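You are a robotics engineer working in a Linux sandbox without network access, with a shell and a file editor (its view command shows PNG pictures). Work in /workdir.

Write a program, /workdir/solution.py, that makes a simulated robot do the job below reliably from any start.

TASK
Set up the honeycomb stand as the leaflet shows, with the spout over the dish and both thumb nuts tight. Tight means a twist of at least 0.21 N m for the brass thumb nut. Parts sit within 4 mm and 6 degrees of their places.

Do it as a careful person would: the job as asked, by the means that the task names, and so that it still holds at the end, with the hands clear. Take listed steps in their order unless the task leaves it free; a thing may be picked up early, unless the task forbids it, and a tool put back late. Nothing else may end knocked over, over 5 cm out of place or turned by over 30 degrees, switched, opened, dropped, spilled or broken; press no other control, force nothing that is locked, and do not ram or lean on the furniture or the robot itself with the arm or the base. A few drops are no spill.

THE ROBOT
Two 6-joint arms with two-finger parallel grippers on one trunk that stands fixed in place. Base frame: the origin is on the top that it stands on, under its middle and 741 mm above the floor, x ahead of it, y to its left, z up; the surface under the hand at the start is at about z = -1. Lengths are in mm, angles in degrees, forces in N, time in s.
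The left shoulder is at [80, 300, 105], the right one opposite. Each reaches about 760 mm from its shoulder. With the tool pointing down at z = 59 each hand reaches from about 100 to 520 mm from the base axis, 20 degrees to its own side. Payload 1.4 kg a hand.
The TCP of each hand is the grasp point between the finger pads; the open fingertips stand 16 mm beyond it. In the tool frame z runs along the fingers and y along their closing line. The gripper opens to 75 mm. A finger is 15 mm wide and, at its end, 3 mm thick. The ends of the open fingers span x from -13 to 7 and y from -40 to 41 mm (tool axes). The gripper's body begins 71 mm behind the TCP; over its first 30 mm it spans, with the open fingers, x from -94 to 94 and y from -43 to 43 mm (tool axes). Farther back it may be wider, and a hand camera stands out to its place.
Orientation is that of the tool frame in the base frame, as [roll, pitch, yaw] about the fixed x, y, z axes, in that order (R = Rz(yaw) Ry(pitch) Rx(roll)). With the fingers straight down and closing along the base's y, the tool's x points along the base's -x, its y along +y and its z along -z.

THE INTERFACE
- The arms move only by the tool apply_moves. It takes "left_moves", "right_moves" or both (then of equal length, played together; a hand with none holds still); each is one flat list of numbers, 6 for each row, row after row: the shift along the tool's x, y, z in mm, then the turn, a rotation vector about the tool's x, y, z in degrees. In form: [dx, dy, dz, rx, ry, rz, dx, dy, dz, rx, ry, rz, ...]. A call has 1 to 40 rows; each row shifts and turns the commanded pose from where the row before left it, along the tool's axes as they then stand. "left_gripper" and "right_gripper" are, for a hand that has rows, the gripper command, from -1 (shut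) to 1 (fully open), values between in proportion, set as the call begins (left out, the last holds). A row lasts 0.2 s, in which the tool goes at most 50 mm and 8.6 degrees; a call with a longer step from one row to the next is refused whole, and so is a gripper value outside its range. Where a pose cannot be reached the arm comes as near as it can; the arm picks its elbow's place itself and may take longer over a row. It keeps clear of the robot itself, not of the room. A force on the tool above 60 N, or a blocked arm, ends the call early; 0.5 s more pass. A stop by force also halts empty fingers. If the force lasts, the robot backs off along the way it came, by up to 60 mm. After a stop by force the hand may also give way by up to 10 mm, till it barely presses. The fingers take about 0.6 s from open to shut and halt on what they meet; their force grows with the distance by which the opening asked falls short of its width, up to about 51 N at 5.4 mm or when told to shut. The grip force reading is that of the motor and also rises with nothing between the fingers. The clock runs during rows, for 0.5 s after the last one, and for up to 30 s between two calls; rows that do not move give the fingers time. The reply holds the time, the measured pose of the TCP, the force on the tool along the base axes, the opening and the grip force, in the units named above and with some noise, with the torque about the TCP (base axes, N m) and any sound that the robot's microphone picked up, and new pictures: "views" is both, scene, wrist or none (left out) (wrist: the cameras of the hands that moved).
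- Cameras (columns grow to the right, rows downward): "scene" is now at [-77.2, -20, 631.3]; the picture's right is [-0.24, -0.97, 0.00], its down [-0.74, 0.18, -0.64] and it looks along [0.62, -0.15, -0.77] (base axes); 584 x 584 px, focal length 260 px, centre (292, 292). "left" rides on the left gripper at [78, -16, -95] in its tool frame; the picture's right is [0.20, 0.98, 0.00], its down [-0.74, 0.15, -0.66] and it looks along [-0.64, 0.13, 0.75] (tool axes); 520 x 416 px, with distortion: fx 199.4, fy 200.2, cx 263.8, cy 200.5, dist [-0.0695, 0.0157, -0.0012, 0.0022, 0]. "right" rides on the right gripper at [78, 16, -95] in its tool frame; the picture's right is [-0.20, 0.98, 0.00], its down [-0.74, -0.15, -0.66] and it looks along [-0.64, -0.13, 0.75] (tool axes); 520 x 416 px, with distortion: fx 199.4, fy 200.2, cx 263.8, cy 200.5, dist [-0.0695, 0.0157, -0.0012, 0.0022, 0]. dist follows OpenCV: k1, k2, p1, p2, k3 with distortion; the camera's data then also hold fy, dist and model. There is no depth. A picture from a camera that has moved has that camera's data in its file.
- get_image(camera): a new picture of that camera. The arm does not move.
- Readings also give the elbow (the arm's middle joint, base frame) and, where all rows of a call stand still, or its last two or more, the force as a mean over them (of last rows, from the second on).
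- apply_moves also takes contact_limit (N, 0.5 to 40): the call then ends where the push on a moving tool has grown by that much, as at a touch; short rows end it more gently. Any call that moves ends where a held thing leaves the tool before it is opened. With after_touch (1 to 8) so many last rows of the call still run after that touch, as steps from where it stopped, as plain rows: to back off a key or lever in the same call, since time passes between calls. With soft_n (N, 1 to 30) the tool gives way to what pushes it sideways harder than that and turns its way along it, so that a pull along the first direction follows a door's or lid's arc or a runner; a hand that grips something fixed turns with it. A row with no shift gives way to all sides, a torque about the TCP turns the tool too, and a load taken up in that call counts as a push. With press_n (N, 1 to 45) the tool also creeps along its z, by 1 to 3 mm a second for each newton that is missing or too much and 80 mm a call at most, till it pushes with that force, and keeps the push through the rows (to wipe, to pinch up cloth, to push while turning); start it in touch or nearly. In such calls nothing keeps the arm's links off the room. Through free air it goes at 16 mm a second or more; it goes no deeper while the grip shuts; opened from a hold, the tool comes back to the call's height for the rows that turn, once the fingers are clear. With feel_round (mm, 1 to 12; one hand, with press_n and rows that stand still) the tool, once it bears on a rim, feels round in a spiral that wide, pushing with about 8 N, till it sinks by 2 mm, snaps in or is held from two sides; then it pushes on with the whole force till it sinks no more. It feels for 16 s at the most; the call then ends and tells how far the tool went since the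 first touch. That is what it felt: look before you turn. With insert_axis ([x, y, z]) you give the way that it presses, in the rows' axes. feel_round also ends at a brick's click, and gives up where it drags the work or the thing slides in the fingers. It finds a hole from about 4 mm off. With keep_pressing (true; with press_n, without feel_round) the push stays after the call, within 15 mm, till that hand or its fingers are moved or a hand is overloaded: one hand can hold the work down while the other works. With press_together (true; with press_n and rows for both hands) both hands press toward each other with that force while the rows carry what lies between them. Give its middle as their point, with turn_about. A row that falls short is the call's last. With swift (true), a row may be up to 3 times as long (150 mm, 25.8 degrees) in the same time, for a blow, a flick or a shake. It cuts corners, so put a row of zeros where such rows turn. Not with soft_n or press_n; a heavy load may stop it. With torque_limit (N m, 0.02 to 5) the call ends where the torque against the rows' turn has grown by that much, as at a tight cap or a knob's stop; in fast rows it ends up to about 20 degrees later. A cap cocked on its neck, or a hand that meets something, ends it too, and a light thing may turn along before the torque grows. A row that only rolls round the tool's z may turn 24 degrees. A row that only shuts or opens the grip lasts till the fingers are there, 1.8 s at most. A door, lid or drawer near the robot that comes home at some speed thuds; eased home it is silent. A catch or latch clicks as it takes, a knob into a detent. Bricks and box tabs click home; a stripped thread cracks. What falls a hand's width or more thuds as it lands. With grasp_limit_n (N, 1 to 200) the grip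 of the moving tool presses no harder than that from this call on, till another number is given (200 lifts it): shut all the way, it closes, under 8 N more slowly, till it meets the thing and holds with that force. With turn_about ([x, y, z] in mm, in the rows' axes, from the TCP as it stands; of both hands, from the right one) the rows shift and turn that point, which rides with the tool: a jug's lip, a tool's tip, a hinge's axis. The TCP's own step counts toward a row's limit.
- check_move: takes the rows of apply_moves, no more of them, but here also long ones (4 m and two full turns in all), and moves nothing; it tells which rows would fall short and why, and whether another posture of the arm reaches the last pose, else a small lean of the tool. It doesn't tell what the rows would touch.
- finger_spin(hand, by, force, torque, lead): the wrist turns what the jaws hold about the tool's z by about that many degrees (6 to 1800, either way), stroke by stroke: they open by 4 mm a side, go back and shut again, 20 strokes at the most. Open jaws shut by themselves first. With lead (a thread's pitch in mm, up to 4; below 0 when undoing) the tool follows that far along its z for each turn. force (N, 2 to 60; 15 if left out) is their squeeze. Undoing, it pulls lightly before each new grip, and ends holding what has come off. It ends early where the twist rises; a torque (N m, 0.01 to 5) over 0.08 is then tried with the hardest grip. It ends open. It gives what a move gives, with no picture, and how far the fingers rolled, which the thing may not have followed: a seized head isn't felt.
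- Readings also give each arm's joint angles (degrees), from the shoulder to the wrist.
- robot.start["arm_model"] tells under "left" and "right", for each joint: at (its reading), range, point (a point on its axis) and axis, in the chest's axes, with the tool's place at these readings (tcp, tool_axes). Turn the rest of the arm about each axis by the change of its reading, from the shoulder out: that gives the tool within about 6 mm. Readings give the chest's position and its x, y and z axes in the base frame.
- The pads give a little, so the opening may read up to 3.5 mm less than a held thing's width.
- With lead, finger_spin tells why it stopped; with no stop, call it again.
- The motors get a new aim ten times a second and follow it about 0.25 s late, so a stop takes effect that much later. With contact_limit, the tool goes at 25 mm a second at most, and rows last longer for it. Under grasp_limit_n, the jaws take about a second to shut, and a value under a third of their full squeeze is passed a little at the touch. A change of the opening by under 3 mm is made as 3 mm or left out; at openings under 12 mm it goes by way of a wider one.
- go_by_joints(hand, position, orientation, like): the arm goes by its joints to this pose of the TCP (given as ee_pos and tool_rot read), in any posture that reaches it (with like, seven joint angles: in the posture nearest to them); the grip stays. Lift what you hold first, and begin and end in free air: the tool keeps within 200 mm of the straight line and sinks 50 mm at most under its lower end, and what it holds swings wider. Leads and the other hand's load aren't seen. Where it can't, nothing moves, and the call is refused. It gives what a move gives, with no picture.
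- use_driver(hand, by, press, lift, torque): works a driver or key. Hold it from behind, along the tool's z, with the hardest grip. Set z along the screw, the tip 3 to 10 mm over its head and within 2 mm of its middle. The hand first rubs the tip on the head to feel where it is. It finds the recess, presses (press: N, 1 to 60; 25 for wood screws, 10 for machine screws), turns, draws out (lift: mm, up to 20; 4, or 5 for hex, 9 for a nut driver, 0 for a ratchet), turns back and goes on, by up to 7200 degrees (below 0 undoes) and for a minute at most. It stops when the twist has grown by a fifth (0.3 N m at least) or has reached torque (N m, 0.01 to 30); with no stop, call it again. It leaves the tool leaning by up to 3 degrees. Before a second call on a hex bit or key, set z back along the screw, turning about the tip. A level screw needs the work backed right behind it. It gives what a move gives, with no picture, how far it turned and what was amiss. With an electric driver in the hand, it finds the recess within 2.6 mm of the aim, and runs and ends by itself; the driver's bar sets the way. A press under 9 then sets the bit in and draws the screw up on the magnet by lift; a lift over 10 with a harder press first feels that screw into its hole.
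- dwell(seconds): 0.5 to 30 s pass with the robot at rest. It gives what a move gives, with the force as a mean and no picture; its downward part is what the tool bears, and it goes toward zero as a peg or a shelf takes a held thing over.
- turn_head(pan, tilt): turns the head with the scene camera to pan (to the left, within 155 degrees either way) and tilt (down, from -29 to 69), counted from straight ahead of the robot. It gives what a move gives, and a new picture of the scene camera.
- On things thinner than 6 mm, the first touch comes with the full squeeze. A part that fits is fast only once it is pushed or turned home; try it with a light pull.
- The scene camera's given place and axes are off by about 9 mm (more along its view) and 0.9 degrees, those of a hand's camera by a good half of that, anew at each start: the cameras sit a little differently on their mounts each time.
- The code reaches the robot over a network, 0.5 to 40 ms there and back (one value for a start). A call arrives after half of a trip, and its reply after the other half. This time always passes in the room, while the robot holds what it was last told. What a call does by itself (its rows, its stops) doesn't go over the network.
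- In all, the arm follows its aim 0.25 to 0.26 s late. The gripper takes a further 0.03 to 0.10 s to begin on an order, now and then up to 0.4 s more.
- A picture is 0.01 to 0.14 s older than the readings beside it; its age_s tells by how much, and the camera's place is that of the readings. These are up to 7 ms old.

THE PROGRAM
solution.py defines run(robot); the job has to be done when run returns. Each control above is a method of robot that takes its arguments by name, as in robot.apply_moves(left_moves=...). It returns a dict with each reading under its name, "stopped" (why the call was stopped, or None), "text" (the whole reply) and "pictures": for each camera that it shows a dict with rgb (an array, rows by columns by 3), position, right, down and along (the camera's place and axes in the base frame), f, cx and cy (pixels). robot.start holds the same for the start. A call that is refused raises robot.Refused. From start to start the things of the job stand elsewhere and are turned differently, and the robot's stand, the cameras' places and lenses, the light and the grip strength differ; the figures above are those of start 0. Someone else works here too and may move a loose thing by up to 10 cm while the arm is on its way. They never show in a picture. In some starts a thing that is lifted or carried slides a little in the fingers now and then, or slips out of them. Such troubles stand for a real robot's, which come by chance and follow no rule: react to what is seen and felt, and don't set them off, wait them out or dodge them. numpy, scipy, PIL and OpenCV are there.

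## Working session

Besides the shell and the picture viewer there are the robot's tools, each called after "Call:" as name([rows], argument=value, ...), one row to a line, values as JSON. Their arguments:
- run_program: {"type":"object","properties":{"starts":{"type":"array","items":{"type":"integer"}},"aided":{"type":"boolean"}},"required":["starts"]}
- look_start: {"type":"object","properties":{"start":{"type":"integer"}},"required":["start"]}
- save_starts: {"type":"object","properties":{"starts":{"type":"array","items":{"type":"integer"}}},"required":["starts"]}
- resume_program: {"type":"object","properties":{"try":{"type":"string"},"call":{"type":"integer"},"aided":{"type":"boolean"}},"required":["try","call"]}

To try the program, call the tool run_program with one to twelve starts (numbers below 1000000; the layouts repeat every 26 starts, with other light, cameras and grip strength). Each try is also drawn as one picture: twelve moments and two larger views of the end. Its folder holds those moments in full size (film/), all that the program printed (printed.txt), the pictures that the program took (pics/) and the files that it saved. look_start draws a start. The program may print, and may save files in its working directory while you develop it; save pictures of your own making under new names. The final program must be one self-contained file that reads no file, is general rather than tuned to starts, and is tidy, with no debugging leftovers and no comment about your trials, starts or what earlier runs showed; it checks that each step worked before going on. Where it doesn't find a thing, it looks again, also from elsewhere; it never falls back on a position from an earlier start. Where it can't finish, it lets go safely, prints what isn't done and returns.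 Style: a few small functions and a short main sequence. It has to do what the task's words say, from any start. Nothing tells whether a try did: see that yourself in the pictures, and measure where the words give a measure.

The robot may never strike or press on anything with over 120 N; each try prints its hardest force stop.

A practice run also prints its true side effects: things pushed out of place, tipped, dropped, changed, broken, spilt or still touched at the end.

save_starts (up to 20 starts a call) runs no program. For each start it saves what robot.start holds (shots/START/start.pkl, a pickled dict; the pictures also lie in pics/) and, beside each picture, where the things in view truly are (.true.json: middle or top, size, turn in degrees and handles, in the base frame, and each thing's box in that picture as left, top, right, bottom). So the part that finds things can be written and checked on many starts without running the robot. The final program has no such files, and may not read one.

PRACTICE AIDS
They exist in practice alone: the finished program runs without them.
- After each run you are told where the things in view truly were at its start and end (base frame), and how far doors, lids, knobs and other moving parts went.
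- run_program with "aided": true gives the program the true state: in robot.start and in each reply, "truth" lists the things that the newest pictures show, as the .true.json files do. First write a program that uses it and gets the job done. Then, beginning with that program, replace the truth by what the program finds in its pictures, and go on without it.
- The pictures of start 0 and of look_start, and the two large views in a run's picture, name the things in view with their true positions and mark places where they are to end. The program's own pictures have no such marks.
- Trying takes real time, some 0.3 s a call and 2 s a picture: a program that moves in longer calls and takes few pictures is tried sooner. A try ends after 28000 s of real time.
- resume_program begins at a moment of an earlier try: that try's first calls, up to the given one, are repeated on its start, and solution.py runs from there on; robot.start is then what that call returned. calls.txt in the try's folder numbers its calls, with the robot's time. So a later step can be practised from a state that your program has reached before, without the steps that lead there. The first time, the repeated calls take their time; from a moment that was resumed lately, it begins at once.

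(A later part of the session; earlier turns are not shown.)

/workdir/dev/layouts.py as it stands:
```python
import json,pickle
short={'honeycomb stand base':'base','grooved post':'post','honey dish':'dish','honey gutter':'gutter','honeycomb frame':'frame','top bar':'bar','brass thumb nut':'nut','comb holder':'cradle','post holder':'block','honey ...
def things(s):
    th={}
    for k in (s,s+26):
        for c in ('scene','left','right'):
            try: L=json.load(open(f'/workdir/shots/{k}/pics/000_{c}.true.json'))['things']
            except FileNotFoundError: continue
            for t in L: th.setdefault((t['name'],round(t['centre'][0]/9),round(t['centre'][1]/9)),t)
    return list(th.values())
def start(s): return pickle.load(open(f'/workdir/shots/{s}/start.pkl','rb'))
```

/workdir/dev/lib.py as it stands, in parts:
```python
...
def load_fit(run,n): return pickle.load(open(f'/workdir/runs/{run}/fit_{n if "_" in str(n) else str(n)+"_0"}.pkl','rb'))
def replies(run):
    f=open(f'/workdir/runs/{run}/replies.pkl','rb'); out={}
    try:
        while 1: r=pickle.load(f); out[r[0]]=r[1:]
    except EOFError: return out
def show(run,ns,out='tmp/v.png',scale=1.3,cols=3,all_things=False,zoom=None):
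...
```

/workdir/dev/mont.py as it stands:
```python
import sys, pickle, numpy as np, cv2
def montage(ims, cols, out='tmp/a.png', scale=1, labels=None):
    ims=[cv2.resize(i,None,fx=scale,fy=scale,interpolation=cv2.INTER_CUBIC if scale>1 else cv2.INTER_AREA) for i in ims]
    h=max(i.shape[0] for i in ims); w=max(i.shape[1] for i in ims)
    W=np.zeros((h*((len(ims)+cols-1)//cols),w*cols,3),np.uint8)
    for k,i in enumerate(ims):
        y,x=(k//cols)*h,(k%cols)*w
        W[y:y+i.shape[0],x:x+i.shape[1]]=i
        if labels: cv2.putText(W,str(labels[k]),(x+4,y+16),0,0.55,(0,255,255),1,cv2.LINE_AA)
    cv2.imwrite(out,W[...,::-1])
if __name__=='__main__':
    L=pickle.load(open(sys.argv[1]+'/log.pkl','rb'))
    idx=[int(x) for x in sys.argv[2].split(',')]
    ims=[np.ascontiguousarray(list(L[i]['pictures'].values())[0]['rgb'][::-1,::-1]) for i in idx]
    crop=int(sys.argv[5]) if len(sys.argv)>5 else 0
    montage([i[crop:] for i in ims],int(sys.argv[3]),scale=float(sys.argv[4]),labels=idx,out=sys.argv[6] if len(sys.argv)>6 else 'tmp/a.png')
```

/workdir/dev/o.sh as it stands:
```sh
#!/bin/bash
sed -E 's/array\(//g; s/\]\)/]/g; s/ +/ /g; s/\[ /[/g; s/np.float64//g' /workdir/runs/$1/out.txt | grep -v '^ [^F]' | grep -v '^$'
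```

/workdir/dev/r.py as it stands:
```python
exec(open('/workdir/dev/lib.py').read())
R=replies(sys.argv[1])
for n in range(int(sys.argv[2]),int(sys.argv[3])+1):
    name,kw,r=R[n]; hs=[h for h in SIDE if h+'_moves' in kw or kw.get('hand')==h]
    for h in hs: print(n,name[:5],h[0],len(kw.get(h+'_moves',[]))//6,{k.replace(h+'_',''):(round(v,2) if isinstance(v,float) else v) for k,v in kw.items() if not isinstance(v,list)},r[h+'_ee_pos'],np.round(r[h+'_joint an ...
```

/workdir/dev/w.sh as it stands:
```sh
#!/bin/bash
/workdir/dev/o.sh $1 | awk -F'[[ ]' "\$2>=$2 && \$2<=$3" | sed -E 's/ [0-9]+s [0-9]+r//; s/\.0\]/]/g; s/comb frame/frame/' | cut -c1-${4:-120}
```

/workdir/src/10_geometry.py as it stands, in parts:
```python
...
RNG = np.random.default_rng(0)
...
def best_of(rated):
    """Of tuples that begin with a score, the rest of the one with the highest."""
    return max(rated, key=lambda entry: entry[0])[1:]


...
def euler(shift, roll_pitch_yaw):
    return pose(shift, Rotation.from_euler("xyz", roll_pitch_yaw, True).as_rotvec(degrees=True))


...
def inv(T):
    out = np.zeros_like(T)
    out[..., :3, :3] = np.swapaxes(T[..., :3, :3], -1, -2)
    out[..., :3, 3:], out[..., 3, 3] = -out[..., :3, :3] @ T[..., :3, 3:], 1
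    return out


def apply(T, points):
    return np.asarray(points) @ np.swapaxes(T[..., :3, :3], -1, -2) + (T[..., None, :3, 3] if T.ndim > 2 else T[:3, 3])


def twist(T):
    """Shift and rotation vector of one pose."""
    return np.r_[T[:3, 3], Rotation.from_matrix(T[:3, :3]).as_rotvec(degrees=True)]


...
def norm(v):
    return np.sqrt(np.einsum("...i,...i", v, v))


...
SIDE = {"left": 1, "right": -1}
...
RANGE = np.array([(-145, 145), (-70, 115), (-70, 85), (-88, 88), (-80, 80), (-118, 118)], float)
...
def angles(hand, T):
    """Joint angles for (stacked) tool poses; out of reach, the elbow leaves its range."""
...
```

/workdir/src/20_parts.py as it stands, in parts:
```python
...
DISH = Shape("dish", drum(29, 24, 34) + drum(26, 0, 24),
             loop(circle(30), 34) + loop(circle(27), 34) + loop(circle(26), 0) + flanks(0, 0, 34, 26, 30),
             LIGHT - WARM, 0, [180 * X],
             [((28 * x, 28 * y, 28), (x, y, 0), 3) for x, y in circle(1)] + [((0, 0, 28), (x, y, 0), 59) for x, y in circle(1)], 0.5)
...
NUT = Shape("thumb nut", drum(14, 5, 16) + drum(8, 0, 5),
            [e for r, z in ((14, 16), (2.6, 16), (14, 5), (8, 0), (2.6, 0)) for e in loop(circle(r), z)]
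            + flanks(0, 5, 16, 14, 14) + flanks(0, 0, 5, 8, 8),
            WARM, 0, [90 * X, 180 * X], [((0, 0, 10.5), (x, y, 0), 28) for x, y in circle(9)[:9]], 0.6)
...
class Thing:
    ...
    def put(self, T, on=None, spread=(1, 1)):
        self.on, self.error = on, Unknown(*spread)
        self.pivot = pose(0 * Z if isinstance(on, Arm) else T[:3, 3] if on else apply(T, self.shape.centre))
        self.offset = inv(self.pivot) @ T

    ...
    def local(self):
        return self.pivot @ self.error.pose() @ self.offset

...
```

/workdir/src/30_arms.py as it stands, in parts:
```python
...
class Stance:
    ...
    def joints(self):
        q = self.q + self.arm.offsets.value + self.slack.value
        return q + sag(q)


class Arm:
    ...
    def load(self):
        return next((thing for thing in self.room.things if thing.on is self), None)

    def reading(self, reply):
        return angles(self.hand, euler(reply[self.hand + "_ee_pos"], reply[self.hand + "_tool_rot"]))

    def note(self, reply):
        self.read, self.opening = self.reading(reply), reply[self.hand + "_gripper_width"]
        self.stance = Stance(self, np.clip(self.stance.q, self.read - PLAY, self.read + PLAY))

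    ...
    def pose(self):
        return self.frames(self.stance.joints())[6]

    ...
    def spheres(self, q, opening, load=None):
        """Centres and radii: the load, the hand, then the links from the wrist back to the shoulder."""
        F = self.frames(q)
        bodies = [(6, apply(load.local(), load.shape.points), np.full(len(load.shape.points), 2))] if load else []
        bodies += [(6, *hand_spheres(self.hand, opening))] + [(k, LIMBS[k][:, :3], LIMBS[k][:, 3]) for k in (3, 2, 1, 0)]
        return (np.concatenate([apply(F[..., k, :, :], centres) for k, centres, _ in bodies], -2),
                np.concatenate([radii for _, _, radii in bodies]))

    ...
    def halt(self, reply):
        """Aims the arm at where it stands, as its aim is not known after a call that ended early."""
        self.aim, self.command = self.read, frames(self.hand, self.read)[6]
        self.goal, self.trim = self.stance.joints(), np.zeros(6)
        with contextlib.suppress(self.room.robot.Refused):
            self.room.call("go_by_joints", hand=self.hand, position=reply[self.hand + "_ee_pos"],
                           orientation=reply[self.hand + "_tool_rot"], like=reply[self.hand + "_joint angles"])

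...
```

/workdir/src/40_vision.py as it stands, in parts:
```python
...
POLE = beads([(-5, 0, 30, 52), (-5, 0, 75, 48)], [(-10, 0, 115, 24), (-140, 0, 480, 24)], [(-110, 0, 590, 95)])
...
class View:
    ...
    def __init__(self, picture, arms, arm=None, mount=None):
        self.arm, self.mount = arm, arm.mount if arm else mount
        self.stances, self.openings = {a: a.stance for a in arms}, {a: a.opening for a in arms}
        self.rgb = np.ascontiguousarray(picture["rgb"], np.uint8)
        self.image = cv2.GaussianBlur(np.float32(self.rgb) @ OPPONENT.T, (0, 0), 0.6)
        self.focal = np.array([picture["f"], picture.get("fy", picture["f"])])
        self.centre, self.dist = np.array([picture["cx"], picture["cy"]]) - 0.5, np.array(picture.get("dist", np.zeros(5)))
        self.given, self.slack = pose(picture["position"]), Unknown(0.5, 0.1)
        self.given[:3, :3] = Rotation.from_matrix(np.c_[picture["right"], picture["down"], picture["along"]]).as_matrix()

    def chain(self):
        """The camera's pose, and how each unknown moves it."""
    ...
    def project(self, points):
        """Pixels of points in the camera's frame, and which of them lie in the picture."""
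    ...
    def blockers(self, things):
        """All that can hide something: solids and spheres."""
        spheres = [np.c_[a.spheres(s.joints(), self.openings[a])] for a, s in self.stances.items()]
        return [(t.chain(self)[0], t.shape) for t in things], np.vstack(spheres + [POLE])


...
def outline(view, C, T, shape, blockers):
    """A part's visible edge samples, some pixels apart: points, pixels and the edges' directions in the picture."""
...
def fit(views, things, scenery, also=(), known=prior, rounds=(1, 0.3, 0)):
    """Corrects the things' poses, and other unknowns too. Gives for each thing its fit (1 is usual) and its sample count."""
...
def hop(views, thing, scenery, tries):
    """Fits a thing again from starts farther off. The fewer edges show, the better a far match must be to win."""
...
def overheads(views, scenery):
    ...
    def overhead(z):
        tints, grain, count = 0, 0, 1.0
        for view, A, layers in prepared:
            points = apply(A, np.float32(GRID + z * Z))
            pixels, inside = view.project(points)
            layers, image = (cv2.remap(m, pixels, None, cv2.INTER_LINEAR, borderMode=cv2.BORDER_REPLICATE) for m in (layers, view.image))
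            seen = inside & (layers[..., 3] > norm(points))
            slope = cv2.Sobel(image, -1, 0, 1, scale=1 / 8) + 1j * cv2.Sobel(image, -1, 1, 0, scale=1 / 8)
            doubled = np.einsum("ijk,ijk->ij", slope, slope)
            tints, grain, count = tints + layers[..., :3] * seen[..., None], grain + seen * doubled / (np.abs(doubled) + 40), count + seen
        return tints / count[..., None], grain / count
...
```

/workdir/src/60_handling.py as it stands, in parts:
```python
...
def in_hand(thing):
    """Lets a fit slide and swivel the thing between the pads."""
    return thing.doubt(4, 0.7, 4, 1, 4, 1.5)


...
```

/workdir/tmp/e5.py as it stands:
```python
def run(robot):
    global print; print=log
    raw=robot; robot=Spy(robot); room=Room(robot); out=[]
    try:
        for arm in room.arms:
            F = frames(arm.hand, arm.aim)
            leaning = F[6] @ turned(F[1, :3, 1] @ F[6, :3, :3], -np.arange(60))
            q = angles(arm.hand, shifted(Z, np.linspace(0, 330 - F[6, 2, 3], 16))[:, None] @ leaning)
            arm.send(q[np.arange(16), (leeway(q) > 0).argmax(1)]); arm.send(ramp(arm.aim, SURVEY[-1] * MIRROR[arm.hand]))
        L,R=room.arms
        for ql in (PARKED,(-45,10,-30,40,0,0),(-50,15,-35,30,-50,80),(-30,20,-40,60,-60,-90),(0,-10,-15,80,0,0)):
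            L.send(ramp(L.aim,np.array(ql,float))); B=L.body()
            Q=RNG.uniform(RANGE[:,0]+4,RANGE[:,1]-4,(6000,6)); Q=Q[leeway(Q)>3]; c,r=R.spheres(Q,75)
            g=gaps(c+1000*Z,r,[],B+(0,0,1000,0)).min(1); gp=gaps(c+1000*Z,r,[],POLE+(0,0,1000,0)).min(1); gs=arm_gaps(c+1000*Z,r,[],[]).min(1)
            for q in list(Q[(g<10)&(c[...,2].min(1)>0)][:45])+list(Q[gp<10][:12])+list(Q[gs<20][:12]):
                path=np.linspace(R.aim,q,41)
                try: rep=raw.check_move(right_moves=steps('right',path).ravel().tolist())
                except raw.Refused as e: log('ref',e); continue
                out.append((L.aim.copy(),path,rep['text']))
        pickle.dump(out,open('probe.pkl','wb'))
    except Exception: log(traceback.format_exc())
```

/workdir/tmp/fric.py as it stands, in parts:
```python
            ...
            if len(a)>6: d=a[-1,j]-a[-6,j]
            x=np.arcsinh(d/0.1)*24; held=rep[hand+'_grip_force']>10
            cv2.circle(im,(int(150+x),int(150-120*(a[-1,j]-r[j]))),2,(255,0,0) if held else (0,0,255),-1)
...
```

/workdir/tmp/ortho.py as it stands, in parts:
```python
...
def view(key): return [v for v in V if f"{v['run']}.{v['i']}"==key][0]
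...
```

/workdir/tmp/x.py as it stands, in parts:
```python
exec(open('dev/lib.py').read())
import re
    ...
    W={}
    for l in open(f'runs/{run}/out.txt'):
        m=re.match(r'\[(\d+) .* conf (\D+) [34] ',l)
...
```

```bash
cd /workdir && dev/w.sh 024_start3 50 65 100; echo; dev/w.sh 024_start13 76 100 100; echo; dev/w.sh 024_start8 112 123;  dev/w.sh 024_start8 275 300; echo; dev/w.sh 024_start22 235 330 110; echo; dev/w.sh 024_start9 215 300 110
```

```text
[55] checkpoint dish
[59] conf dish 1 [1.3] [-3.9 2.1 0] 0.7
[65] conf dish 1 [0.9] [0.5 -0.8 -3.3] 21.5
[65] took right 57.1 [-0.4 -1.9 24.8]
[65] PRINT dish: no way to grasp it and bring it there

[79] settled [-0.4 0.9 10] [0.6 -40.0 52]y-84t2
[82] wiggle False [-0.7 0.4 2.6] [0.6 -41.0 45]y-84t1
[82] IN [-0.7 0.4 2.6] [0.6 -41.0 45]y-84t1 
[86] insp 2 1.0 [-0.5 1.1 1.9 -0.6 -0.7 1.2] [0.6 -41.0 44]y-84t0
[86] checkpoint post
[89] conf post 1 [1.1] [-1.3 -5.7 0] 7.5
[89] top 1 [0.6 18]
[89] top 1 [0.1 15]
[89] PRINT post: no way to grasp it and bring it there
[95] conf post 1 [0.9] [1.4 2.7 0] 7.3
[95] top 1 [0.8 24]
[95] top 1 [0.3 21]
[98] conf post 1 [1.1] [-2.1 -1.5 -0] 0.6

[114] IN [0.8 -0.6 1.1] [108.6 28.6 114]y-180t0 
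[118] insp 2 1.2 [0.5 -0.1 1.4 -0.0 -0.1 0.6] [109.6 28.4 113]y-180t0
[118] checkpoint post
[122] conf post 2 [0.1] [0.0 0.0 0] 0.0
[122] PRINT post: the post is not where it was
[276] conf frame 1 [1.2] [4.1 -0.4 -4.3] 0.4
[283] conf frame 1 [1] [0.7 3.4 -0] 0.1
[283] put down
[288] conf frame 1 [1.1] [0.8 3.8 -0] 10.1
[288] PRINT frame: out of reach
[292] conf frame 1 [1] [2.3 2.5 0] 2.9
[298] conf frame 1 [0.9] [-0.7 -3.2 7.7] 3.6
[298] took left 23.9 [17.2 -0.5 99.4]

[235] IN [0.4 1.6 2] [-111.1 27.5 114]y0t1 [110.1 30.5 114]y-179t0 
[239] insp 2 1.1 [-1.5 -0.4 0.4 -0.1 0.6 1.3] [-110.4 28.7 114]y0t0 [110.1 30.5 114]y-179t0
[239] checkpoint gutter
[243] conf gutter 1 [1] [-3.8 -2.3 0] 0.8
[249] conf gutter 1 [1.8] [-1.5 -0.4 4.8] 1.0
[249] took right 2.2 [-11.3 -41.5 21.8]
[258] conf base 4 [1] [3.3 -1.2 0] 0.9
[258] conf gutter 4 [0.9] [3.3 1.1 -3.3] 0.3
[264] settled [2.8 -2.0 137.6] [3.6 6.9 223]y1t2
[277] IN [-0.2 0.6 1.1] [0.1 9.2 87]y1t1 
[281] insp 2 0.8 [-2.6 1.2 -1.2 7.1 0.5 2.2] [0.3 8.2 85]y1t6
[283] insp 3 1.0 [-0.3 1.4 -1.2 6.8 -0.1 -0.2] [0.3 8.2 85]y1t6
[285] insp 4 1.0 [-0.2 1.4 -1.2 6.8 -0.1 0.1] [0.3 8.2 85]y1t6
[285] PRINT gutter: it does not sit right
[291] conf gutter 1 [1.1] [-2.7 0.1 0] 0.1
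[297] conf gutter 1 [1.2] [23.8 1.2 0.4] 2.8
[297] took left 2.2 [23.8 -34.9 40.6]
[307] conf base 4 [1] [-0.0 -0.2 0] 0.1
[307] conf gutter 4 [0.8] [-4.5 -0.9 7.7] 2.1
[313] settled [0.0 -5.8 137.2] [4.4 8.1 241]y1t5
[319] wiggle False [5.0 -1.6 103.9] [6.7 11.7 209]y0t3
[319] notin [5.0 -1.6 103.9] [6.7 11.7 209]y0t3 
[321] conf base 2 [1.1] [0.5 0.4 0] 0.2
[321] conf gutter 2 [0.8] [2.8 0.1 -4.8] 0.4
[327] settled [-0.4 -3.3 137.6] [11.6 12.7 241]y0t4

[218] conf gutter 2 [1] [0.3 0.3 0.4] 0.9
[226] conf gutter 1 [1.2] [16.3 0.2 14.4] 3.1
[226] took left 2.0 [10.2 -40.4 41.5]
[236] conf base 4 [1] [0.3 -1.3 0] 0.6
[236] conf gutter 4 [0.6] [2.6 1.6 -5.1] 1.4
[240] settled [0.4 0.7 142.3] [0.0 8.1 246]y0t3
[253] IN [0.4 0.9 -2.2] [0.3 6.1 102]y0t3 
[257] insp 2 0.8 [-1.4 0.1 -1.3 6.4 -0.3 -0.1] [0.0 8.1 84]y0t6
[259] insp 3 0.8 [-1.4 0.6 -1.4 6.5 -0.2 -0.4] [0.0 8.1 84]y0t6
[263] insp 4 0.8 [-1.4 0.6 -1.1 6.5 -0.2 -0.3] [0.0 8.1 84]y0t6
[263] PRINT gutter: it does not sit right
[269] conf gutter 1 [0.9] [0.5 -0.3 -0] 0.8
[275] conf gutter 1 [0.9] [-4.6 -1.0 7.1] 2.0
[275] took left 2.0 [11.6 -40.0 26.2]
[284] conf base 4 [0.9] [-2.1 -1.0 0] 0.2
[284] conf gutter 4 [0.8] [3.0 0.0 -3.6] 2.5
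[286] settled [-0.2 0.5 139.9] [-1.2 9.9 225]y0t1
[299] IN [0.6 0.7 0.2] [0.0 8.1 85]y0t0 
```

```bash
cd /workdir && cat > tmp/hopb.py <<'E'
exec(open('dev/lib.py').read())
import re
def grain(view,s):
    slope=cv2.Sobel(view.image,-1,1,0,scale=1/8)+1j*cv2.Sobel(view.image,-1,0,1,scale=1/8)
    d=np.einsum("ijk,ijk->ij",slope,slope); d=d/(np.abs(d)+25)
    return cv2.GaussianBlur(np.float32(np.dstack([d.real,d.imag])),(0,0),s)
def agreement(view,thing,scenery,values,s):
    C,T=view.chain()[0],thing.chain(view)[0]
    points,_,along=(a[::2] for a in outline(view,C,T,thing.shape,view.blockers(scenery)))
    if not len(points): return 0
    moved=inv(C)@T@inv(thing.local())@thing.pivot@pose(values[:,:3],values[:,3:])@thing.offset@inv(T)
    pixels,inside=view.project(apply(np.float32(moved),np.float32(points)))
    f=cv2.remap(grain(view,s)-0.7*grain(view,3*s),np.float32(pixels),None,cv2.INTER_NEAREST)
    n=-(along@(1,1j))**2
    return np.einsum('nki,ki,nk->n',f,np.c_[n.real,n.imag],inside)
def rate(views,thing,scenery,means):
    error,matches,caution=thing.error,[],0
    for k,m in enumerate(means):
        if k: error.mean=m(matches) if callable(m) else m; error.value=error.mean.copy()
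        (q,),(c,)=fit(views,[thing],scenery,rounds=(1,.2,0) if k else [0])
        caution=caution or 1.6/np.sqrt(c+1)
        matches.append((q/(1+norm(error.value/error.spread)**2/4)**caution,error.mean,error.value))
    error.mean,error.value=best_of(matches)
def A(views,t,sc): hop(views,t,sc,40)
def B(views,t,sc): hop(views,t,sc,160)
def C(views,t,sc,s=2):
    sp=t.error.spread; V=(sp>=2)*RNG.normal(0,sp*RNG.uniform(1,5,(20000,6)))
    S=sum(agreement(v,t,sc,V,s) for v in views); M=[0]
    for _ in range(20):
        M.append(V[S.argmax()]); S[norm((V-M[-1])/sp)<1.2]=-1e9
    rate(views,t,sc,M)
def D(views,t,sc): C(views,t,sc,1.3)
def E(views,t,sc): C(views,t,sc,3)
res={}
for run in sys.argv[2:]:
    done=set()
    for l in open(f'runs/{run}/out.txt'):
        m=re.match(r'\[(\d+) .* conf (\D+) 4 ',l)
        if m and m[2]!='base' and m[2] not in done:
            done.add(m[2]); room,views,things,tr,_=load_fit(run,m[1]+'_1'); t=things[0]; T=t.local(); rg=np.random.default_rng(int(m[1]))
            for k in range(3):
                a=rg.uniform(0,7); r=rg.uniform(10,28)*(0.5 if t.shape in(NUT,DISH) else 1); P=pose((r*np.cos(a),0,r*np.sin(a)),(0,rg.uniform(-9,9),0))
                for f in sys.argv[1]:
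                    t.put(P@T,t.on); in_hand(t); t0=time.time(); fit(views,[t],room.things); globals()[f](views,t,room.things)
                    e=norm(apply(t.local(),t.shape.points)-apply(T,t.shape.points)).max()
                    res.setdefault(f,{}).setdefault(m[2],[]).append(e<5); res[f].setdefault('t',[]).append(time.time()-t0)
for f,r in res.items(): print(f,{k[-4:]:round(float(np.mean(v)),2) for k,v in r.items()})
E
timeout 560 python3 tmp/hopb.py ABCDE 024_start1 024_start10 > tmp/h1.txt 2>&1 & timeout 560 python3 tmp/hopb.py ABCDE 024_start16 024_start8 > tmp/h2.txt 2>&1; wait; cat tmp/h1.txt tmp/h2.txt
```

```text
(no output)
```

```bash
cd /workdir && (time timeout 500 python3 tmp/hopb.py ACD 024_start1 > tmp/h1.txt 2>&1) & cd /workdir; timeout 500 python3 tmp/hopb.py ACE 024_start16 > tmp/h2.txt 2>&1; wait; cat tmp/h1.txt tmp/h2.txt
```

```text
A {'dish': 1.0, 't': 2.88, 'post': 1.0, 'tter': 1.0, 'rame': 1.0, ' bar': 1.0, ' nut': 0.67}
C {'dish': 1.0, 't': 1.82, 'post': 1.0, 'tter': 1.0, 'rame': 1.0, ' bar': 1.0, ' nut': 1.0}
D {'dish': 1.0, 't': 1.8, 'post': 1.0, 'tter': 1.0, 'rame': 1.0, ' bar': 1.0, ' nut': 1.0}
A {'dish': 1.0, 't': 2.99, 'post': 1.0, 'tter': 0.67, 'rame': 1.0, ' bar': 0.67, ' nut': 1.0}
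C {'dish': 1.0, 't': 1.92, 'post': 1.0, 'tter': 1.0, 'rame': 1.0, ' bar': 1.0, ' nut': 1.0}
E {'dish': 1.0, 't': 1.97, 'post': 1.0, 'tter': 1.0, 'rame': 1.0, ' bar': 1.0, ' nut': 1.0}
real	1m58.086s
user	1m53.350s
sys	0m1.698s
```

```bash
cd /workdir && cat > tmp/x.py <<'E'
import sys; sys.argv=sys.argv[:1]
exec(open('tmp/hopb.py').read())
for run,n in (('024_start9','236_1'),('024_start9','226_0'),('024_start22','307_1'),('024_start22','321_1'),('024_start22','297_0'),('024_start13','329_1'),('024_start6','324_1'),('024_start3','65_0')):
    room,views,things,tr,_=load_fit(run,n); t=things[0]; q0=fit(views,[t],room.things,rounds=[0]); v0=t.error.value.copy()
    t.error.value[:]=0; t.error.mean=0; q1=fit(views,[t],room.things); v1=t.error.value.copy()
    C(views,t,room.things); print(run,n,'was',np.ravel(q0),v0[[0,2,4]],'near',np.ravel(q1),v1[[0,2,4]],'new',np.ravel(fit(views,[t],room.things,rounds=[0])),t.error.value[[0,2,4]])
show('024_start9',['226_0','236_1'],scale=1.0)
E
python3 tmp/x.py
```

```text
024_start9 236_1 was [   0.62 1009.  ] [ 2.23 -4.47 -0.36] near [   0.62 1009.  ] [ 2.2  -4.41 -0.35] new [   0.62 1010.  ] [ 2.22 -4.45 -0.35]
024_start9 226_0 was [  1.17 234.  ] [18.03 15.85  0.12] near [  0.71 126.  ] [-2.84  6.49  0.74] new [  1.16 228.  ] [22.76  7.62  0.13]
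024_start22 307_1 was [   0.76 1016.  ] [-3.58  6.43  0.09] near [   0.76 1019.  ] [-3.59  6.42  0.09] new [   0.76 1017.  ] [-3.6   6.45  0.08]
024_start22 321_1 was [  0.8 499. ] [ 2.44 -4.16 -0.02] near [  0.81 500.  ] [ 2.35 -4.01 -0.01] new [  0.79 500.  ] [ 2.41 -4.11 -0.01]
024_start22 297_0 was [  1.24 256.  ] [24.82  2.4  -0.21] near [  0.9 120. ] [2.76 2.72 3.76] new [  0.87 123.  ] [3.08 2.37 3.74]
024_start13 329_1 was [  0.58 415.  ] [ 8.14 47.49 -1.38] near [  0.35 376.  ] [-5.38  0.77  2.98] new [  0.84 403.  ] [-2.62  0.02 21.94]
024_start6 324_1 was [  0.69 262.  ] [ 1.86 -0.27 -1.57] near [  0.69 263.  ] [ 1.75  0.67 -0.65] new [  0.7 267. ] [ 1.92  0.52 -0.67]
024_start3 65_0 was [  0.9 145. ] [  3.52  -0.56 -21.33] near [  0.9 145. ] [0.62 2.96 3.09] new [  0.9 136. ] [-2.11  5.37 -1.6 ]
```

View /workdir/tmp/v.png

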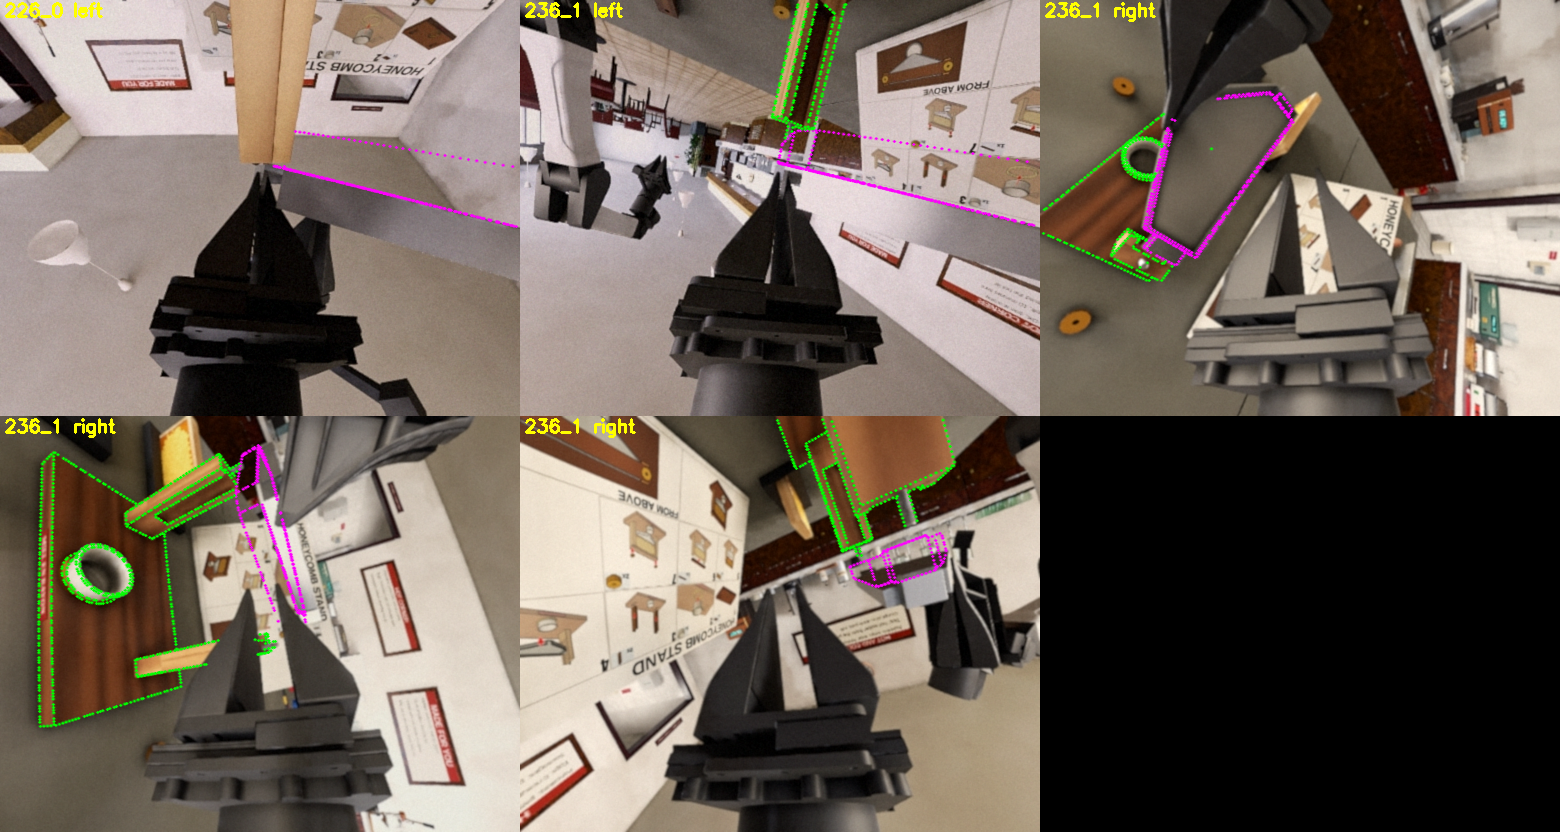

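```bash
cd /workdir && cat tmp/gap.py; python3 dev/r.py 024_start13 197 200 | cut -c1-140; python3 dev/r.py 024_start13 693 696 | cut -c1-140;  python3 dev/r.py 024_start6 386 389 | cut -c1-140; cat > tmp/x.py <<'E'
exec(open('dev/lib.py').read())
R=replies('024_start13'); r=R[199][2]; room=pickle.load(open('runs/024_start13/ck_55.pkl','rb'))['room']
for a in room.arms: a.note(r)
a=room.arms[0]; c,rad=a.spheres(a.stance.joints()[None],a.opening)
print(a.read,a.offsets.value)
g=cdist(c[0],POLE[:,:3])-rad[:,None]-POLE[:,3]; i,j=np.unravel_index(g.argmin(),g.shape); print('pole',g.min(),i-len(rad),c[0,i],POLE[j])
g=cdist(c[0,:-16],c[0,-9:])-rad[:-16,None]-rad[-9:]; i,j=np.unravel_index(g.argmin(),g.shape); print('self',g.min(),i-len(rad),c[0,i],c[0,j-9])
E
python3 tmp/x.py
```

```text
exec(open('/workdir/dev/lib.py').read())
run=sys.argv[1]; R=replies(run)
for n,(name,kw,r) in R.items():
    if 'would meet' in r['text'] or 'blocked' in r['text']:
        room=Room(types.SimpleNamespace(start=r)); A=[a for a in room.arms if a.hand+'_moves' in kw][0]; B=A.other
        a,ra=A.spheres(A.read,A.opening); out=[]
        for nm,S in (('pole',POLE),('other',np.c_[B.spheres(B.read,B.opening)]),('own',np.c_[a,ra][-9:])):
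            D=cdist(a,S[:,:3])-ra[:,None]-S[:,3]
            if nm=='own': D[-16:]=999
            i,j=np.unravel_index(D.argmin(),D.shape)
            if D[i,j]<90: out.append(f'{nm} {D[i,j]:.0f} #{i} {a[i].round()} r{ra[i]:.0f} vs {S[j].round()}')
        print(n,r['text'].split('\n')[0][-70:],A.read.round(),out)
197 apply r 36 {} [227.2, -635.9, 329.5] [-65, 13, 0, 46, 82, 87, 2] F [1.3, -0.3, 1.0] w 16.0 0.1  
198 apply l 28 {} [507.4, 110.9, 305.7] [28, 16, 0, 60, 50, 114, 36] F [-1.6, 1.5, -2.1] w 59.6 0.1  
199 apply l 28 {'gripper': -0.31} [98.7, -160.0, 73.6] [89, 28, 0, 83, 48, 113, 56] F [0.5, 0.8, 0.2] w 25.6 0.1  
200 go_by l 0 {'hand': 'left'} [98.9, -160.0, 73.9] [89, 28, 0, 83, 48, 113, 56] F [-0.2, -0.2, -0.1] w 25.6 0.1  
694 apply l 23 {} [227.8, 638.5, 334.4] [-64, 11, 0, 47, 80, 90, 7] F [-0.3, -0.8, -0.9] w 74.9 0.1  
695 apply r 25 {} [344.6, -277.6, 337.0] [-26, -10, 0, 83, 88, 47, 90] F [-0.1, 1.0, -0.6] w 74.9 0.0  
696 go_by r 0 {'hand': 'right'} [344.8, -277.7, 336.9] [-26, -10, 0, 83, 88, 47, 90] F [0.3, 0.0, 0.3] w 74.9 0.1  
387 apply l 23 {} [221.3, 634.5, 328.7] [-65, 12, 0, 47, 82, 89, -1] F [-0.2, -1.0, 0.6] w 74.9 0.0  
388 apply r 23 {} [347.9, -286.3, 332.1] [-27, -8, 0, 82, 88, 49, 86] F [-1.5, 0.4, -0.7] w 74.9 0.1  
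389 go_by r 0 {'hand': 'right'} [347.9, -286.0, 332.1] [-27, -8, 0, 82, 88, 49, 86] F [0.0, 0.7, 1.3] w 74.9 0.1  
[-89.14  28.06  -7.22  47.51  23.11 -55.82] [ 0.    0.32 -0.07  0.92 -0.04  6.27]
pole 33.34506410077047 -16 [ -8.84 -90.8  117.55] [-5.  0. 75. 48.]
self 143.873954222103 -27 [  63.97 -119.75  250.4 ] [ 66.23  64.33 365.43]
```

```bash
cd /workdir && cat > tmp/x.py <<'E'
exec(open('dev/lib.py').read())
for run in ('024_start6','024_start13','024_start1'):
  R=replies(run); st=layouts.start(int(run.split('start')[1]))
  for h in SIDE:
    P=lambda r:euler(r[h+'_ee_pos'],r[h+'_tool_rot'])
    C=P(st); out=[]; big=[]
    for n,(name,kw,r) in R.items():
        if name=='go_by_joints' and kw['hand']==h: C=euler(kw['position'],kw['orientation'])
        if h+'_moves' in kw:
            for row in np.reshape(kw[h+'_moves'],(-1,6)): C=C@pose(row[:3],row[3:])
            if len(kw[h+'_moves'])>60 and r[h+'_grip_force']<5 and not r['stopped'] and 'out of' not in r['text']: out.append(np.r_[n,angles(h,C)-angles(h,P(r)),twist(P(r)@inv(C))])
    o=np.array(out)
    for a in np.array_split(o,3): print(run,h,a[[0,-1],0],'E',np.median(a[:,7:],0).round(1),'joint sd',a[:,1:7].std(0),'mean',a[:,1:7].mean(0))
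E
python3 tmp/x.py
```

```text
024_start6 left [ 1. 89.] E [-0.6  0.7 -1.   0.1  0.1 -0. ] joint sd [0.14 0.27 0.42 0.37 0.3  0.38] mean [-0.18  0.1  -0.23  0.06  0.11 -0.22]
024_start6 left [ 90. 290.] E [ 0.9  1.8 -0.8  0.1 -0.1 -0.1] joint sd [0.25 0.46 0.61 0.37 0.25 0.3 ] mean [-0.11 -0.21  0.43 -0.14  0.13 -0.16]
024_start6 left [292. 387.] E [ 1.8  1.4  0.3  0.1 -0.  -0. ] joint sd [0.38 0.3  0.33 0.41 0.39 0.44] mean [-0.22 -0.24  0.38 -0.09  0.16 -0.28]
024_start6 right [ 3. 76.] E [-0.   0.5  1.4  0.1 -0.  -0. ] joint sd [0.16 0.35 0.42 0.33 0.3  0.31] mean [ 0.08 -0.06  0.21 -0.18 -0.06  0.01]
024_start6 right [ 92. 220.] E [ 0.1 -1.3  1.   0.   0.  -0. ] joint sd [0.13 0.51 0.77 0.53 0.18 0.31] mean [ 0.06  0.06  0.27 -0.28 -0.01  0.08]
024_start6 right [221. 390.] E [ 1.4 -4.3  3.4  0.   0.  -0.1] joint sd [0.79 0.99 1.48 0.91 0.49 0.79] mean [ 0.82 -0.83  1.76 -0.96 -0.48  0.7 ]
024_start13 left [  1. 298.] E [ 0.4  0.1  1.6 -0.1 -0.   0. ] joint sd [0.34 0.35 0.39 0.32 0.31 0.29] mean [-0.15 -0.06  0.36 -0.24  0.13 -0.1 ]
024_start13 left [353. 650.] E [ 0.7 -1.6  0.   0.  -0.  -0. ] joint sd [0.26 0.35 0.44 0.34 0.35 0.32] mean [ 0.05 -0.12  0.13  0.02 -0.05  0.1 ]
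024_start13 left [652. 894.] E [ 0.5 -1.8  0.6  0.   0.  -0. ] joint sd [0.64 0.49 0.5  0.68 0.38 0.81] mean [ 0.24 -0.03  0.13  0.01 -0.07  0.34]
024_start13 right [  3. 179.] E [ 0.1 -1.1 -0.3 -0.1  0.  -0.1] joint sd [0.25 0.36 0.47 0.42 0.27 0.27] mean [ 0.16  0.06 -0.07 -0.02 -0.05  0.09]
024_start13 right [180. 669.] E [ 0.2 -1.9  2.3 -0.1 -0.  -0.1] joint sd [0.45 0.85 1.3  0.75 0.39 0.45] mean [ 0.45 -0.4   1.14 -0.82 -0.18  0.38]
024_start13 right [671. 895.] E [ 0.7  0.8 -0.2 -0.1 -0.1 -0.1] joint sd [0.38 0.6  1.48 1.2  0.32 0.56] mean [ 0.02 -0.09  0.25 -0.18  0.01 -0.05]
024_start1 left [ 1. 73.] E [-0.4 -0.5  1.  -0.1  0.1  0. ] joint sd [0.21 0.21 0.3  0.31 0.35 0.38] mean [-0.1   0.05  0.02 -0.12  0.02 -0.04]
024_start1 left [ 85. 200.] E [ 0.5  1.1  1.  -0.2 -0.  -0. ] joint sd [0.15 0.4  0.39 0.37 0.16 0.34] mean [-0.14  0.13 -0.07 -0.01  0.14 -0.06]
024_start1 left [202. 490.] E [ 2.   2.3 -0.7  0.2 -0.   0. ] joint sd [0.25 0.41 0.81 0.61 0.38 0.33] mean [-0.19 -0.28  0.56 -0.32  0.12 -0.23]
024_start1 right [  3. 185.] E [-0.6 -0.6  0.6 -0.1  0.1  0. ] joint sd [0.32 0.27 0.37 0.4  0.32 0.38] mean [-0.11 -0.06  0.18 -0.23  0.07 -0.02]
024_start1 right [186. 414.] E [-2.2 -1.3  0.6 -0.1 -0.   0. ] joint sd [0.32 0.24 0.37 0.44 0.34 0.35] mean [-0.04  0.49 -0.27 -0.24  0.1   0.07]
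024_start1 right [419. 598.] E [ 0.4 -1.1 -1.1 -0.1 -0.  -0. ] joint sd [0.23 0.29 0.29 0.44 0.21 0.37] mean [ 0.    0.16 -0.25  0.15  0.11 -0.01]
```

```bash
cd /workdir && cat > tmp/x.py <<'E'
exec(open('dev/lib.py').read())
for run,h in (('024_start6','right'),('024_start13','right'),('024_start22','right'),('024_start1','left')):
    R=replies(run); st=layouts.start(int(run.split('start')[1]))
    P=lambda r:euler(r[h+'_ee_pos'],r[h+'_tool_rot'])
    C=P(st); out=[]; print('\n',run)
    for n,(name,kw,r) in R.items():
        if name=='go_by_joints' and kw['hand']==h: C=euler(kw['position'],kw['orientation']); print(n,'SYNC',end='; ')
        if h+'_moves' in kw:
            Q=[]
            for row in np.reshape(kw[h+'_moves'],(-1,6)): C=C@pose(row[:3],row[3:]); Q.append(angles(h,C))
            Q=np.array(Q); m=np.minimum(Q-RANGE[:,0],RANGE[:,1]-Q).min(0)
            if m.min()<1.5 and len(Q)>1: print(n,f'LIM j{m.argmin()} {m.min():.1f}',end='; ')
            if len(Q)>10 and r[h+'_grip_force']<5 and not r['stopped'] and 'out of' not in r['text'] and 45<n<720: print(n,*(P(r)-C)[:3,3].round().astype(int),end='; ')
E
python3 tmp/x.py
```

```text
 024_start6
3 LIM j3 0.7; 4 LIM j3 0.7; 46 0 0 0; 48 0 0 0; 49 1 1 1; 53 1 -2 1; 56 1 0 0; 70 -1 -2 4; 71 1 -1 4; 73 -1 0 3; 75 1 -2 3; 76 0 -2 3; 92 -2 -2 1; 93 -1 -1 2; 95 2 -1 -3; 96 0 -1 1; 108 0 -1 2; 109 1 -2 1; 146 -1 -2 4; 148 1 1 -4; 149 2 -2 -1; 161 -1 -2 4; 162 1 -2 6; 164 1 -2 2; 165 0 -1 3; 167 1 -1 6; 187 -1 1 0; 188 0 1 4; 205 1 -1 2; 217 2 -1 0; 218 2 -1 0; 220 0 -1 2; 221 0 -1 2; 223 0 0 4; 245 3 -1 -4; 246 3 -2 1; 258 1 -3 1; 259 2 -1 2; 335 2 -5 5; 362 3 -7 4; 364 1 -6 4; 366 2 -6 3; 368 3 -7 4; 370 3 -4 3; 372 2 -5 5; 373 2 -6 5; 375 3 -6 3; 377 1 -6 4; 379 3 -6 5; 380 2 -6 4; 384 3 -8 3; 388 LIM j3 0.7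; 389 SYNC; 390 LIM j3 0.7; 390 1 1 -1; 
 024_start13
3 LIM j3 0.7; 4 LIM j3 0.7; 46 1 1 0; 48 0 0 0; 49 1 -1 -2; 53 1 -2 1; 57 0 0 2; 58 -1 -1 0; 87 -1 1 -2; 88 -1 -3 -1; 91 1 0 1; 92 1 -1 1; 93 -2 -6 2; 94 2 0 3; 96 1 0 -3; 97 1 -2 5; 117 1 -1 -1; 122 0 -1 1; 123 1 -2 0; 125 0 -1 2; 127 1 -1 -2; 144 0 -1 1; 146 0 0 -5; 147 1 -3 -2; 159 0 -2 0; 161 1 -3 -1; 163 0 -1 0; 179 2 -3 -1; 180 -1 0 3; 197 1 -3 1; 203 0 -4 1; 204 0 -2 1; 221 0 0 1; 222 0 0 1; 235 0 -3 0; 236 1 -1 0; 238 -1 -3 1; 240 0 -1 1; 262 2 -1 -4; 263 2 -1 0; 284 2 0 3; 285 3 -5 2; 364 -3 -3 0; 365 -3 -3 5; 366 -4 -3 3; 451 LIM j3 0.7; 452 LIM j3 0.7; 457 LIM j3 0.7; 458 LIM j3 0.7; 459 LIM j3 0.7; 472 LIM j3 0.7; 484 3 -2 4; 520 2 -5 3; 522 3 -5 2; 524 4 -3 3; 526 3 -4 2; 528 3 -3 2; 530 1 -4 3; 531 0 -3 4; 533 1 -4 3; 535 2 -3 2; 537 2 -4 3; 538 1 -4 3; 542 2 -6 4; 546 LIM j3 0.7; 546 1 -6 4; 547 2 -6 6; 638 -1 -3 8; 641 0 -2 5; 642 0 -2 4; 669 0 -2 6; 671 -4 -3 4; 673 -1 -1 4; 675 -2 -3 4; 677 -2 0 4; 679 -1 -1 5; 680 -2 -1 5; 682 -2 -2 6; 684 -3 -1 6; 686 -3 -2 6; 687 -1 -3 4; 691 -2 -4 3; 695 LIM j3 0.7; 696 SYNC; 697 LIM j3 0.7; 697 1 3 0; 698 3 -1 -2; 699 3 -1 0; 
 024_start22
3 LIM j3 0.7; 4 LIM j3 0.9; 46 2 0 0; 48 -1 0 1; 49 0 1 0; 53 1 -3 0; 57 0 -1 0; 58 -1 0 1; 86 -1 0 0; 88 1 3 -4; 89 0 0 1; 101 0 -2 0; 103 -1 0 2; 105 0 1 3; 106 0 0 3; 125 -1 0 3; 127 3 0 -4; 128 3 -1 0; 140 2 0 0; 141 -2 0 4; 165 1 -1 1; 178 1 -1 0; 179 1 -3 1; 183 1 0 4; 184 0 2 2; 205 2 0 1; 207 0 -4 -2; 208 1 -1 -1; 241 0 5 -1; 242 -1 1 -1; 284 2 -1 -2; 287 0 2 0; 288 1 0 1; 300 1 -2 -2; 302 0 2 -2; 303 1 1 -1; 305 1 -1 1; 306 1 1 0; 348 -1 -1 -1; 350 0 -1 -1; 351 -1 -1 0; 353 0 1 -1; 354 0 2 -1; 379 2 0 0; 400 2 -2 -1; 401 0 0 1; 452 2 2 -2; 453 1 1 1; 482 2 1 0; 495 0 0 1; 496 0 -1 1; 498 1 0 0; 500 1 0 -2; 510 -1 1 -2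; 511 0 0 0; 621 -1 1 2; 622 -4 1 1; 654 -5 1 0; 661 LIM j3 0.7; 661 -6 1 1; 666 LIM j3 0.7; 666 -7 0 0; 671 LIM j3 0.7; 671 -6 1 0; 676 LIM j3 1.2; 676 -4 0 1; 681 LIM j3 0.9; 681 -6 2 1; 686 LIM j3 1.0; 686 -7 1 1; 691 LIM j3 1.2; 691 -8 1 1; 696 LIM j3 1.2; 696 -6 1 2; 701 LIM j3 1.5; 701 -8 0 2; 706 -6 0 2; 711 LIM j3 0.7; 711 -6 -1 3; 716 -7 1 3; 748 SYNC; 754 SYNC; 
 024_start1
1 LIM j3 0.7; 2 LIM j3 0.7; 56 1 -2 1; 68 -2 1 1; 69 2 1 4; 71 -3 1 1; 73 0 -1 4; 85 0 2 1; 86 0 1 2; 90 2 0 -2; 91 2 1 -2; 104 -1 2 2; 105 2 2 5; 107 -2 0 2; 109 1 1 0; 110 1 2 4; 120 0 -1 1; 146 0 0 0; 148 -2 2 0; 149 1 2 -1; 183 1 1 -2; 184 2 2 -2; 196 1 3 -1; 197 1 2 -1; 199 0 2 2; 200 -1 1 2; 202 -2 0 1; 226 1 -1 -3; 227 1 0 2; 263 1 1 -2; 264 2 3 0; 277 1 4 -1; 278 2 3 0; 326 1 1 -4; 327 3 3 0; 340 1 3 2; 342 2 1 -1; 344 1 0 0; 353 1 2 2; 474 0 3 6; 475 5 2 -1; 477 4 0 -3; 479 2 2 5; 489 1 0 3; 490 2 1 2; 
```

```bash
cd /workdir && cat > tmp/x.py <<'E'
exec(open('dev/lib.py').read())
H={'none':lambda r:r,'r.1':lambda r:np.r_[r[:3].round(1),r[3:]],'tiny.5':lambda r:np.r_[r[:3]*(norm(r[:3])>.5),r[3:]],'tiny1':lambda r:np.r_[r[:3]*(norm(r[:3])>1),r[3:]],'tiny.1':lambda r:np.r_[r[:3]*(norm(r[:3])>.1),r[3:]]}
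D=[(replies(f'024_start{s}'),layouts.start(s)) for s in (1,6,8,9,10,16,22)]
for k,f in H.items():
  res=[]
  for R,st in D:
   for h in SIDE:
    P=lambda r:euler(r[h+'_ee_pos'],r[h+'_tool_rot'])
    C=P(st); out=[]
    for n,(name,kw,r) in R.items():
        if name=='go_by_joints' and kw['hand']==h: C=euler(kw['position'],kw['orientation'])
        if h+'_moves' in kw:
            rows=np.array([f(x) for x in np.reshape(kw[h+'_moves'],(-1,6))],float)
            for S in pose(rows[:,:3],rows[:,3:]): C=C@S
            if len(rows)>10 and r[h+'_grip_force']<5 and not r['stopped'] and 'out of' not in r['text']: out.append((P(r)-C)[:3,3])
    res.append(np.sqrt(np.mean(np.square(out))))
  print(k,np.round(res,1))
R,st=D[-1]
for n in range(656,668): print(n,{k:v for k,v in R[n][1].items() if 'moves' not in k},len(R[n][1]['right_moves'])//6,R[n][1]['right_moves'][:12])
E
python3 tmp/x.py
```

```text
none [1.8 1.4 1.4 2.6 1.7 2.1 1.3 1.8 1.3 2.5 1.5 2.4 1.6 2.3]
r.1 [1.7 1.2 1.1 1.6 1.5 2.1 1.4 1.6 1.3 2.1 1.7 1.8 1.5 2.9]
tiny.5 [1.8 5.5 1.8 2.7 2.8 5.8 4.9 3.  2.8 3.9 3.4 2.6 3.9 2.9]
tiny1 [2.3 8.3 2.2 3.6 3.8 6.2 3.5 9.4 4.6 3.6 5.9 6.7 4.7 5.5]
tiny.1 [1.8 1.4 1.4 2.6 1.7 2.1 1.3 1.8 1.3 2.5 1.5 2.4 1.6 2.3]
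656 {} 2 [1.93, -1.45, 2.15, 0.35, -0.19, -0.02, 0.0, 0.0, 0.0, 0.0, -0.0, 0.0]
657 {} 2 [2.6, -2.73, -0.46, 0.31, -0.2, 0.07, -0.0, -0.0, -0.0, -0.0, 0.0, 0.0]
658 {'grasp_limit_n': 20, 'right_gripper': -1.0} 1 [-0.0, -0.0, -0.0, -0.0, 0.0, 0.0]
659 {'torque_limit': 0.4} 18 [-0.0, -0.0, -0.0, -0.0, 0.0, 0.0, 1.06, 0.09, 1.09, 5.92, -0.23, 4.08]
660 {'right_gripper': 0.22666666666666657} 1 [0.0, 0.01, 0.0, 0.0, 0.0, 0.0]
661 {} 18 [-0.73, 1.07, -3.4, -0.19, -0.18, 0.12, 1.74, -1.27, 0.54, -5.91, 0.47, -4.49]
662 {} 2 [4.13, -4.59, 0.43, 0.19, -0.22, 0.22, 0.0, 0.0, 0.0, -0.0, 0.0, -0.0]
663 {'grasp_limit_n': 20, 'right_gripper': -1.0} 1 [0.0, 0.0, 0.0, -0.0, 0.0, -0.0]
664 {'torque_limit': 0.4} 18 [0.0, 0.0, 0.0, -0.0, 0.0, -0.0, 0.94, 0.04, 1.04, 5.91, -0.2, 4.07]
665 {'right_gripper': 0.22666666666666657} 1 [0.01, 0.0, 0.0, -0.0, 0.0, -0.0]
666 {} 18 [-3.24, 3.81, -5.33, -0.63, -0.53, 1.54, 2.59, -4.95, 0.38, -5.34, 0.71, -5.31]
667 {} 2 [4.5, -4.84, 1.53, 0.15, -0.11, 0.47, 0.0, -0.0, -0.0, 0.0, 0.0, -0.0]
```

```bash
cd /workdir && python3 - <<'E'
s=open('tmp/x.py').read()
i=s.index('H={'); j=s.index('D=[')
s=s[:i]+"""t=lambda r:r[:3].round(1)
H={'r.1':lambda r:np.r_[t(r),r[3:]],'py':lambda r:np.r_[[round(float(x),1) for x in r[:3]],r[3:]],'m4':lambda r:np.r_[[round(float(x)/1000,4)*1000 for x in r[:3]],r[3:]],'rot.1':lambda r:np.r_[t(r),r[3:].round(1)],'rad3':lambda r:np.r_[t(r),np.degrees(np.radians(r[3:]).round(3))],'rad4':lambda r:np.r_[t(r),np.degrees(np.radians(r[3:]).round(4))],
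'g3':lambda r:np.r_[[float('%.3g'%x) for x in r[:3]],r[3:]]}
"""+s[j:s.index('R,st=D[-1]')]
exec(s)
E
```

```text
r.1 [1.7 1.2 1.1 1.6 1.5 2.1 1.4 1.6 1.3 2.1 1.7 1.8 1.5 2.9]
py [1.6 0.9 1.  1.4 1.1 1.6 1.3 1.2 1.3 2.1 1.3 1.7 1.3 1.9]
m4 [1.6 1.1 1.1 1.5 1.2 1.8 1.7 1.6 1.3 2.6 1.3 1.7 1.5 1.8]
rot.1 [4.1 3.1 4.5 7.7 4.8 9.  3.  3.  4.9 7.1 3.6 7.1 4.2 6. ]
rad3 [4.3 2.8 4.3 3.4 1.9 5.1 3.4 2.5 3.6 4.8 2.2 2.7 2.8 5.2]
rad4 [1.7 1.4 1.1 1.8 1.8 2.  1.5 1.8 1.4 2.  1.7 1.8 1.7 3.1]
g3 [1.7 1.4 1.3 2.5 1.5 2.2 1.5 1.7 1.5 2.1 1.6 2.3 1.5 2.2]
```

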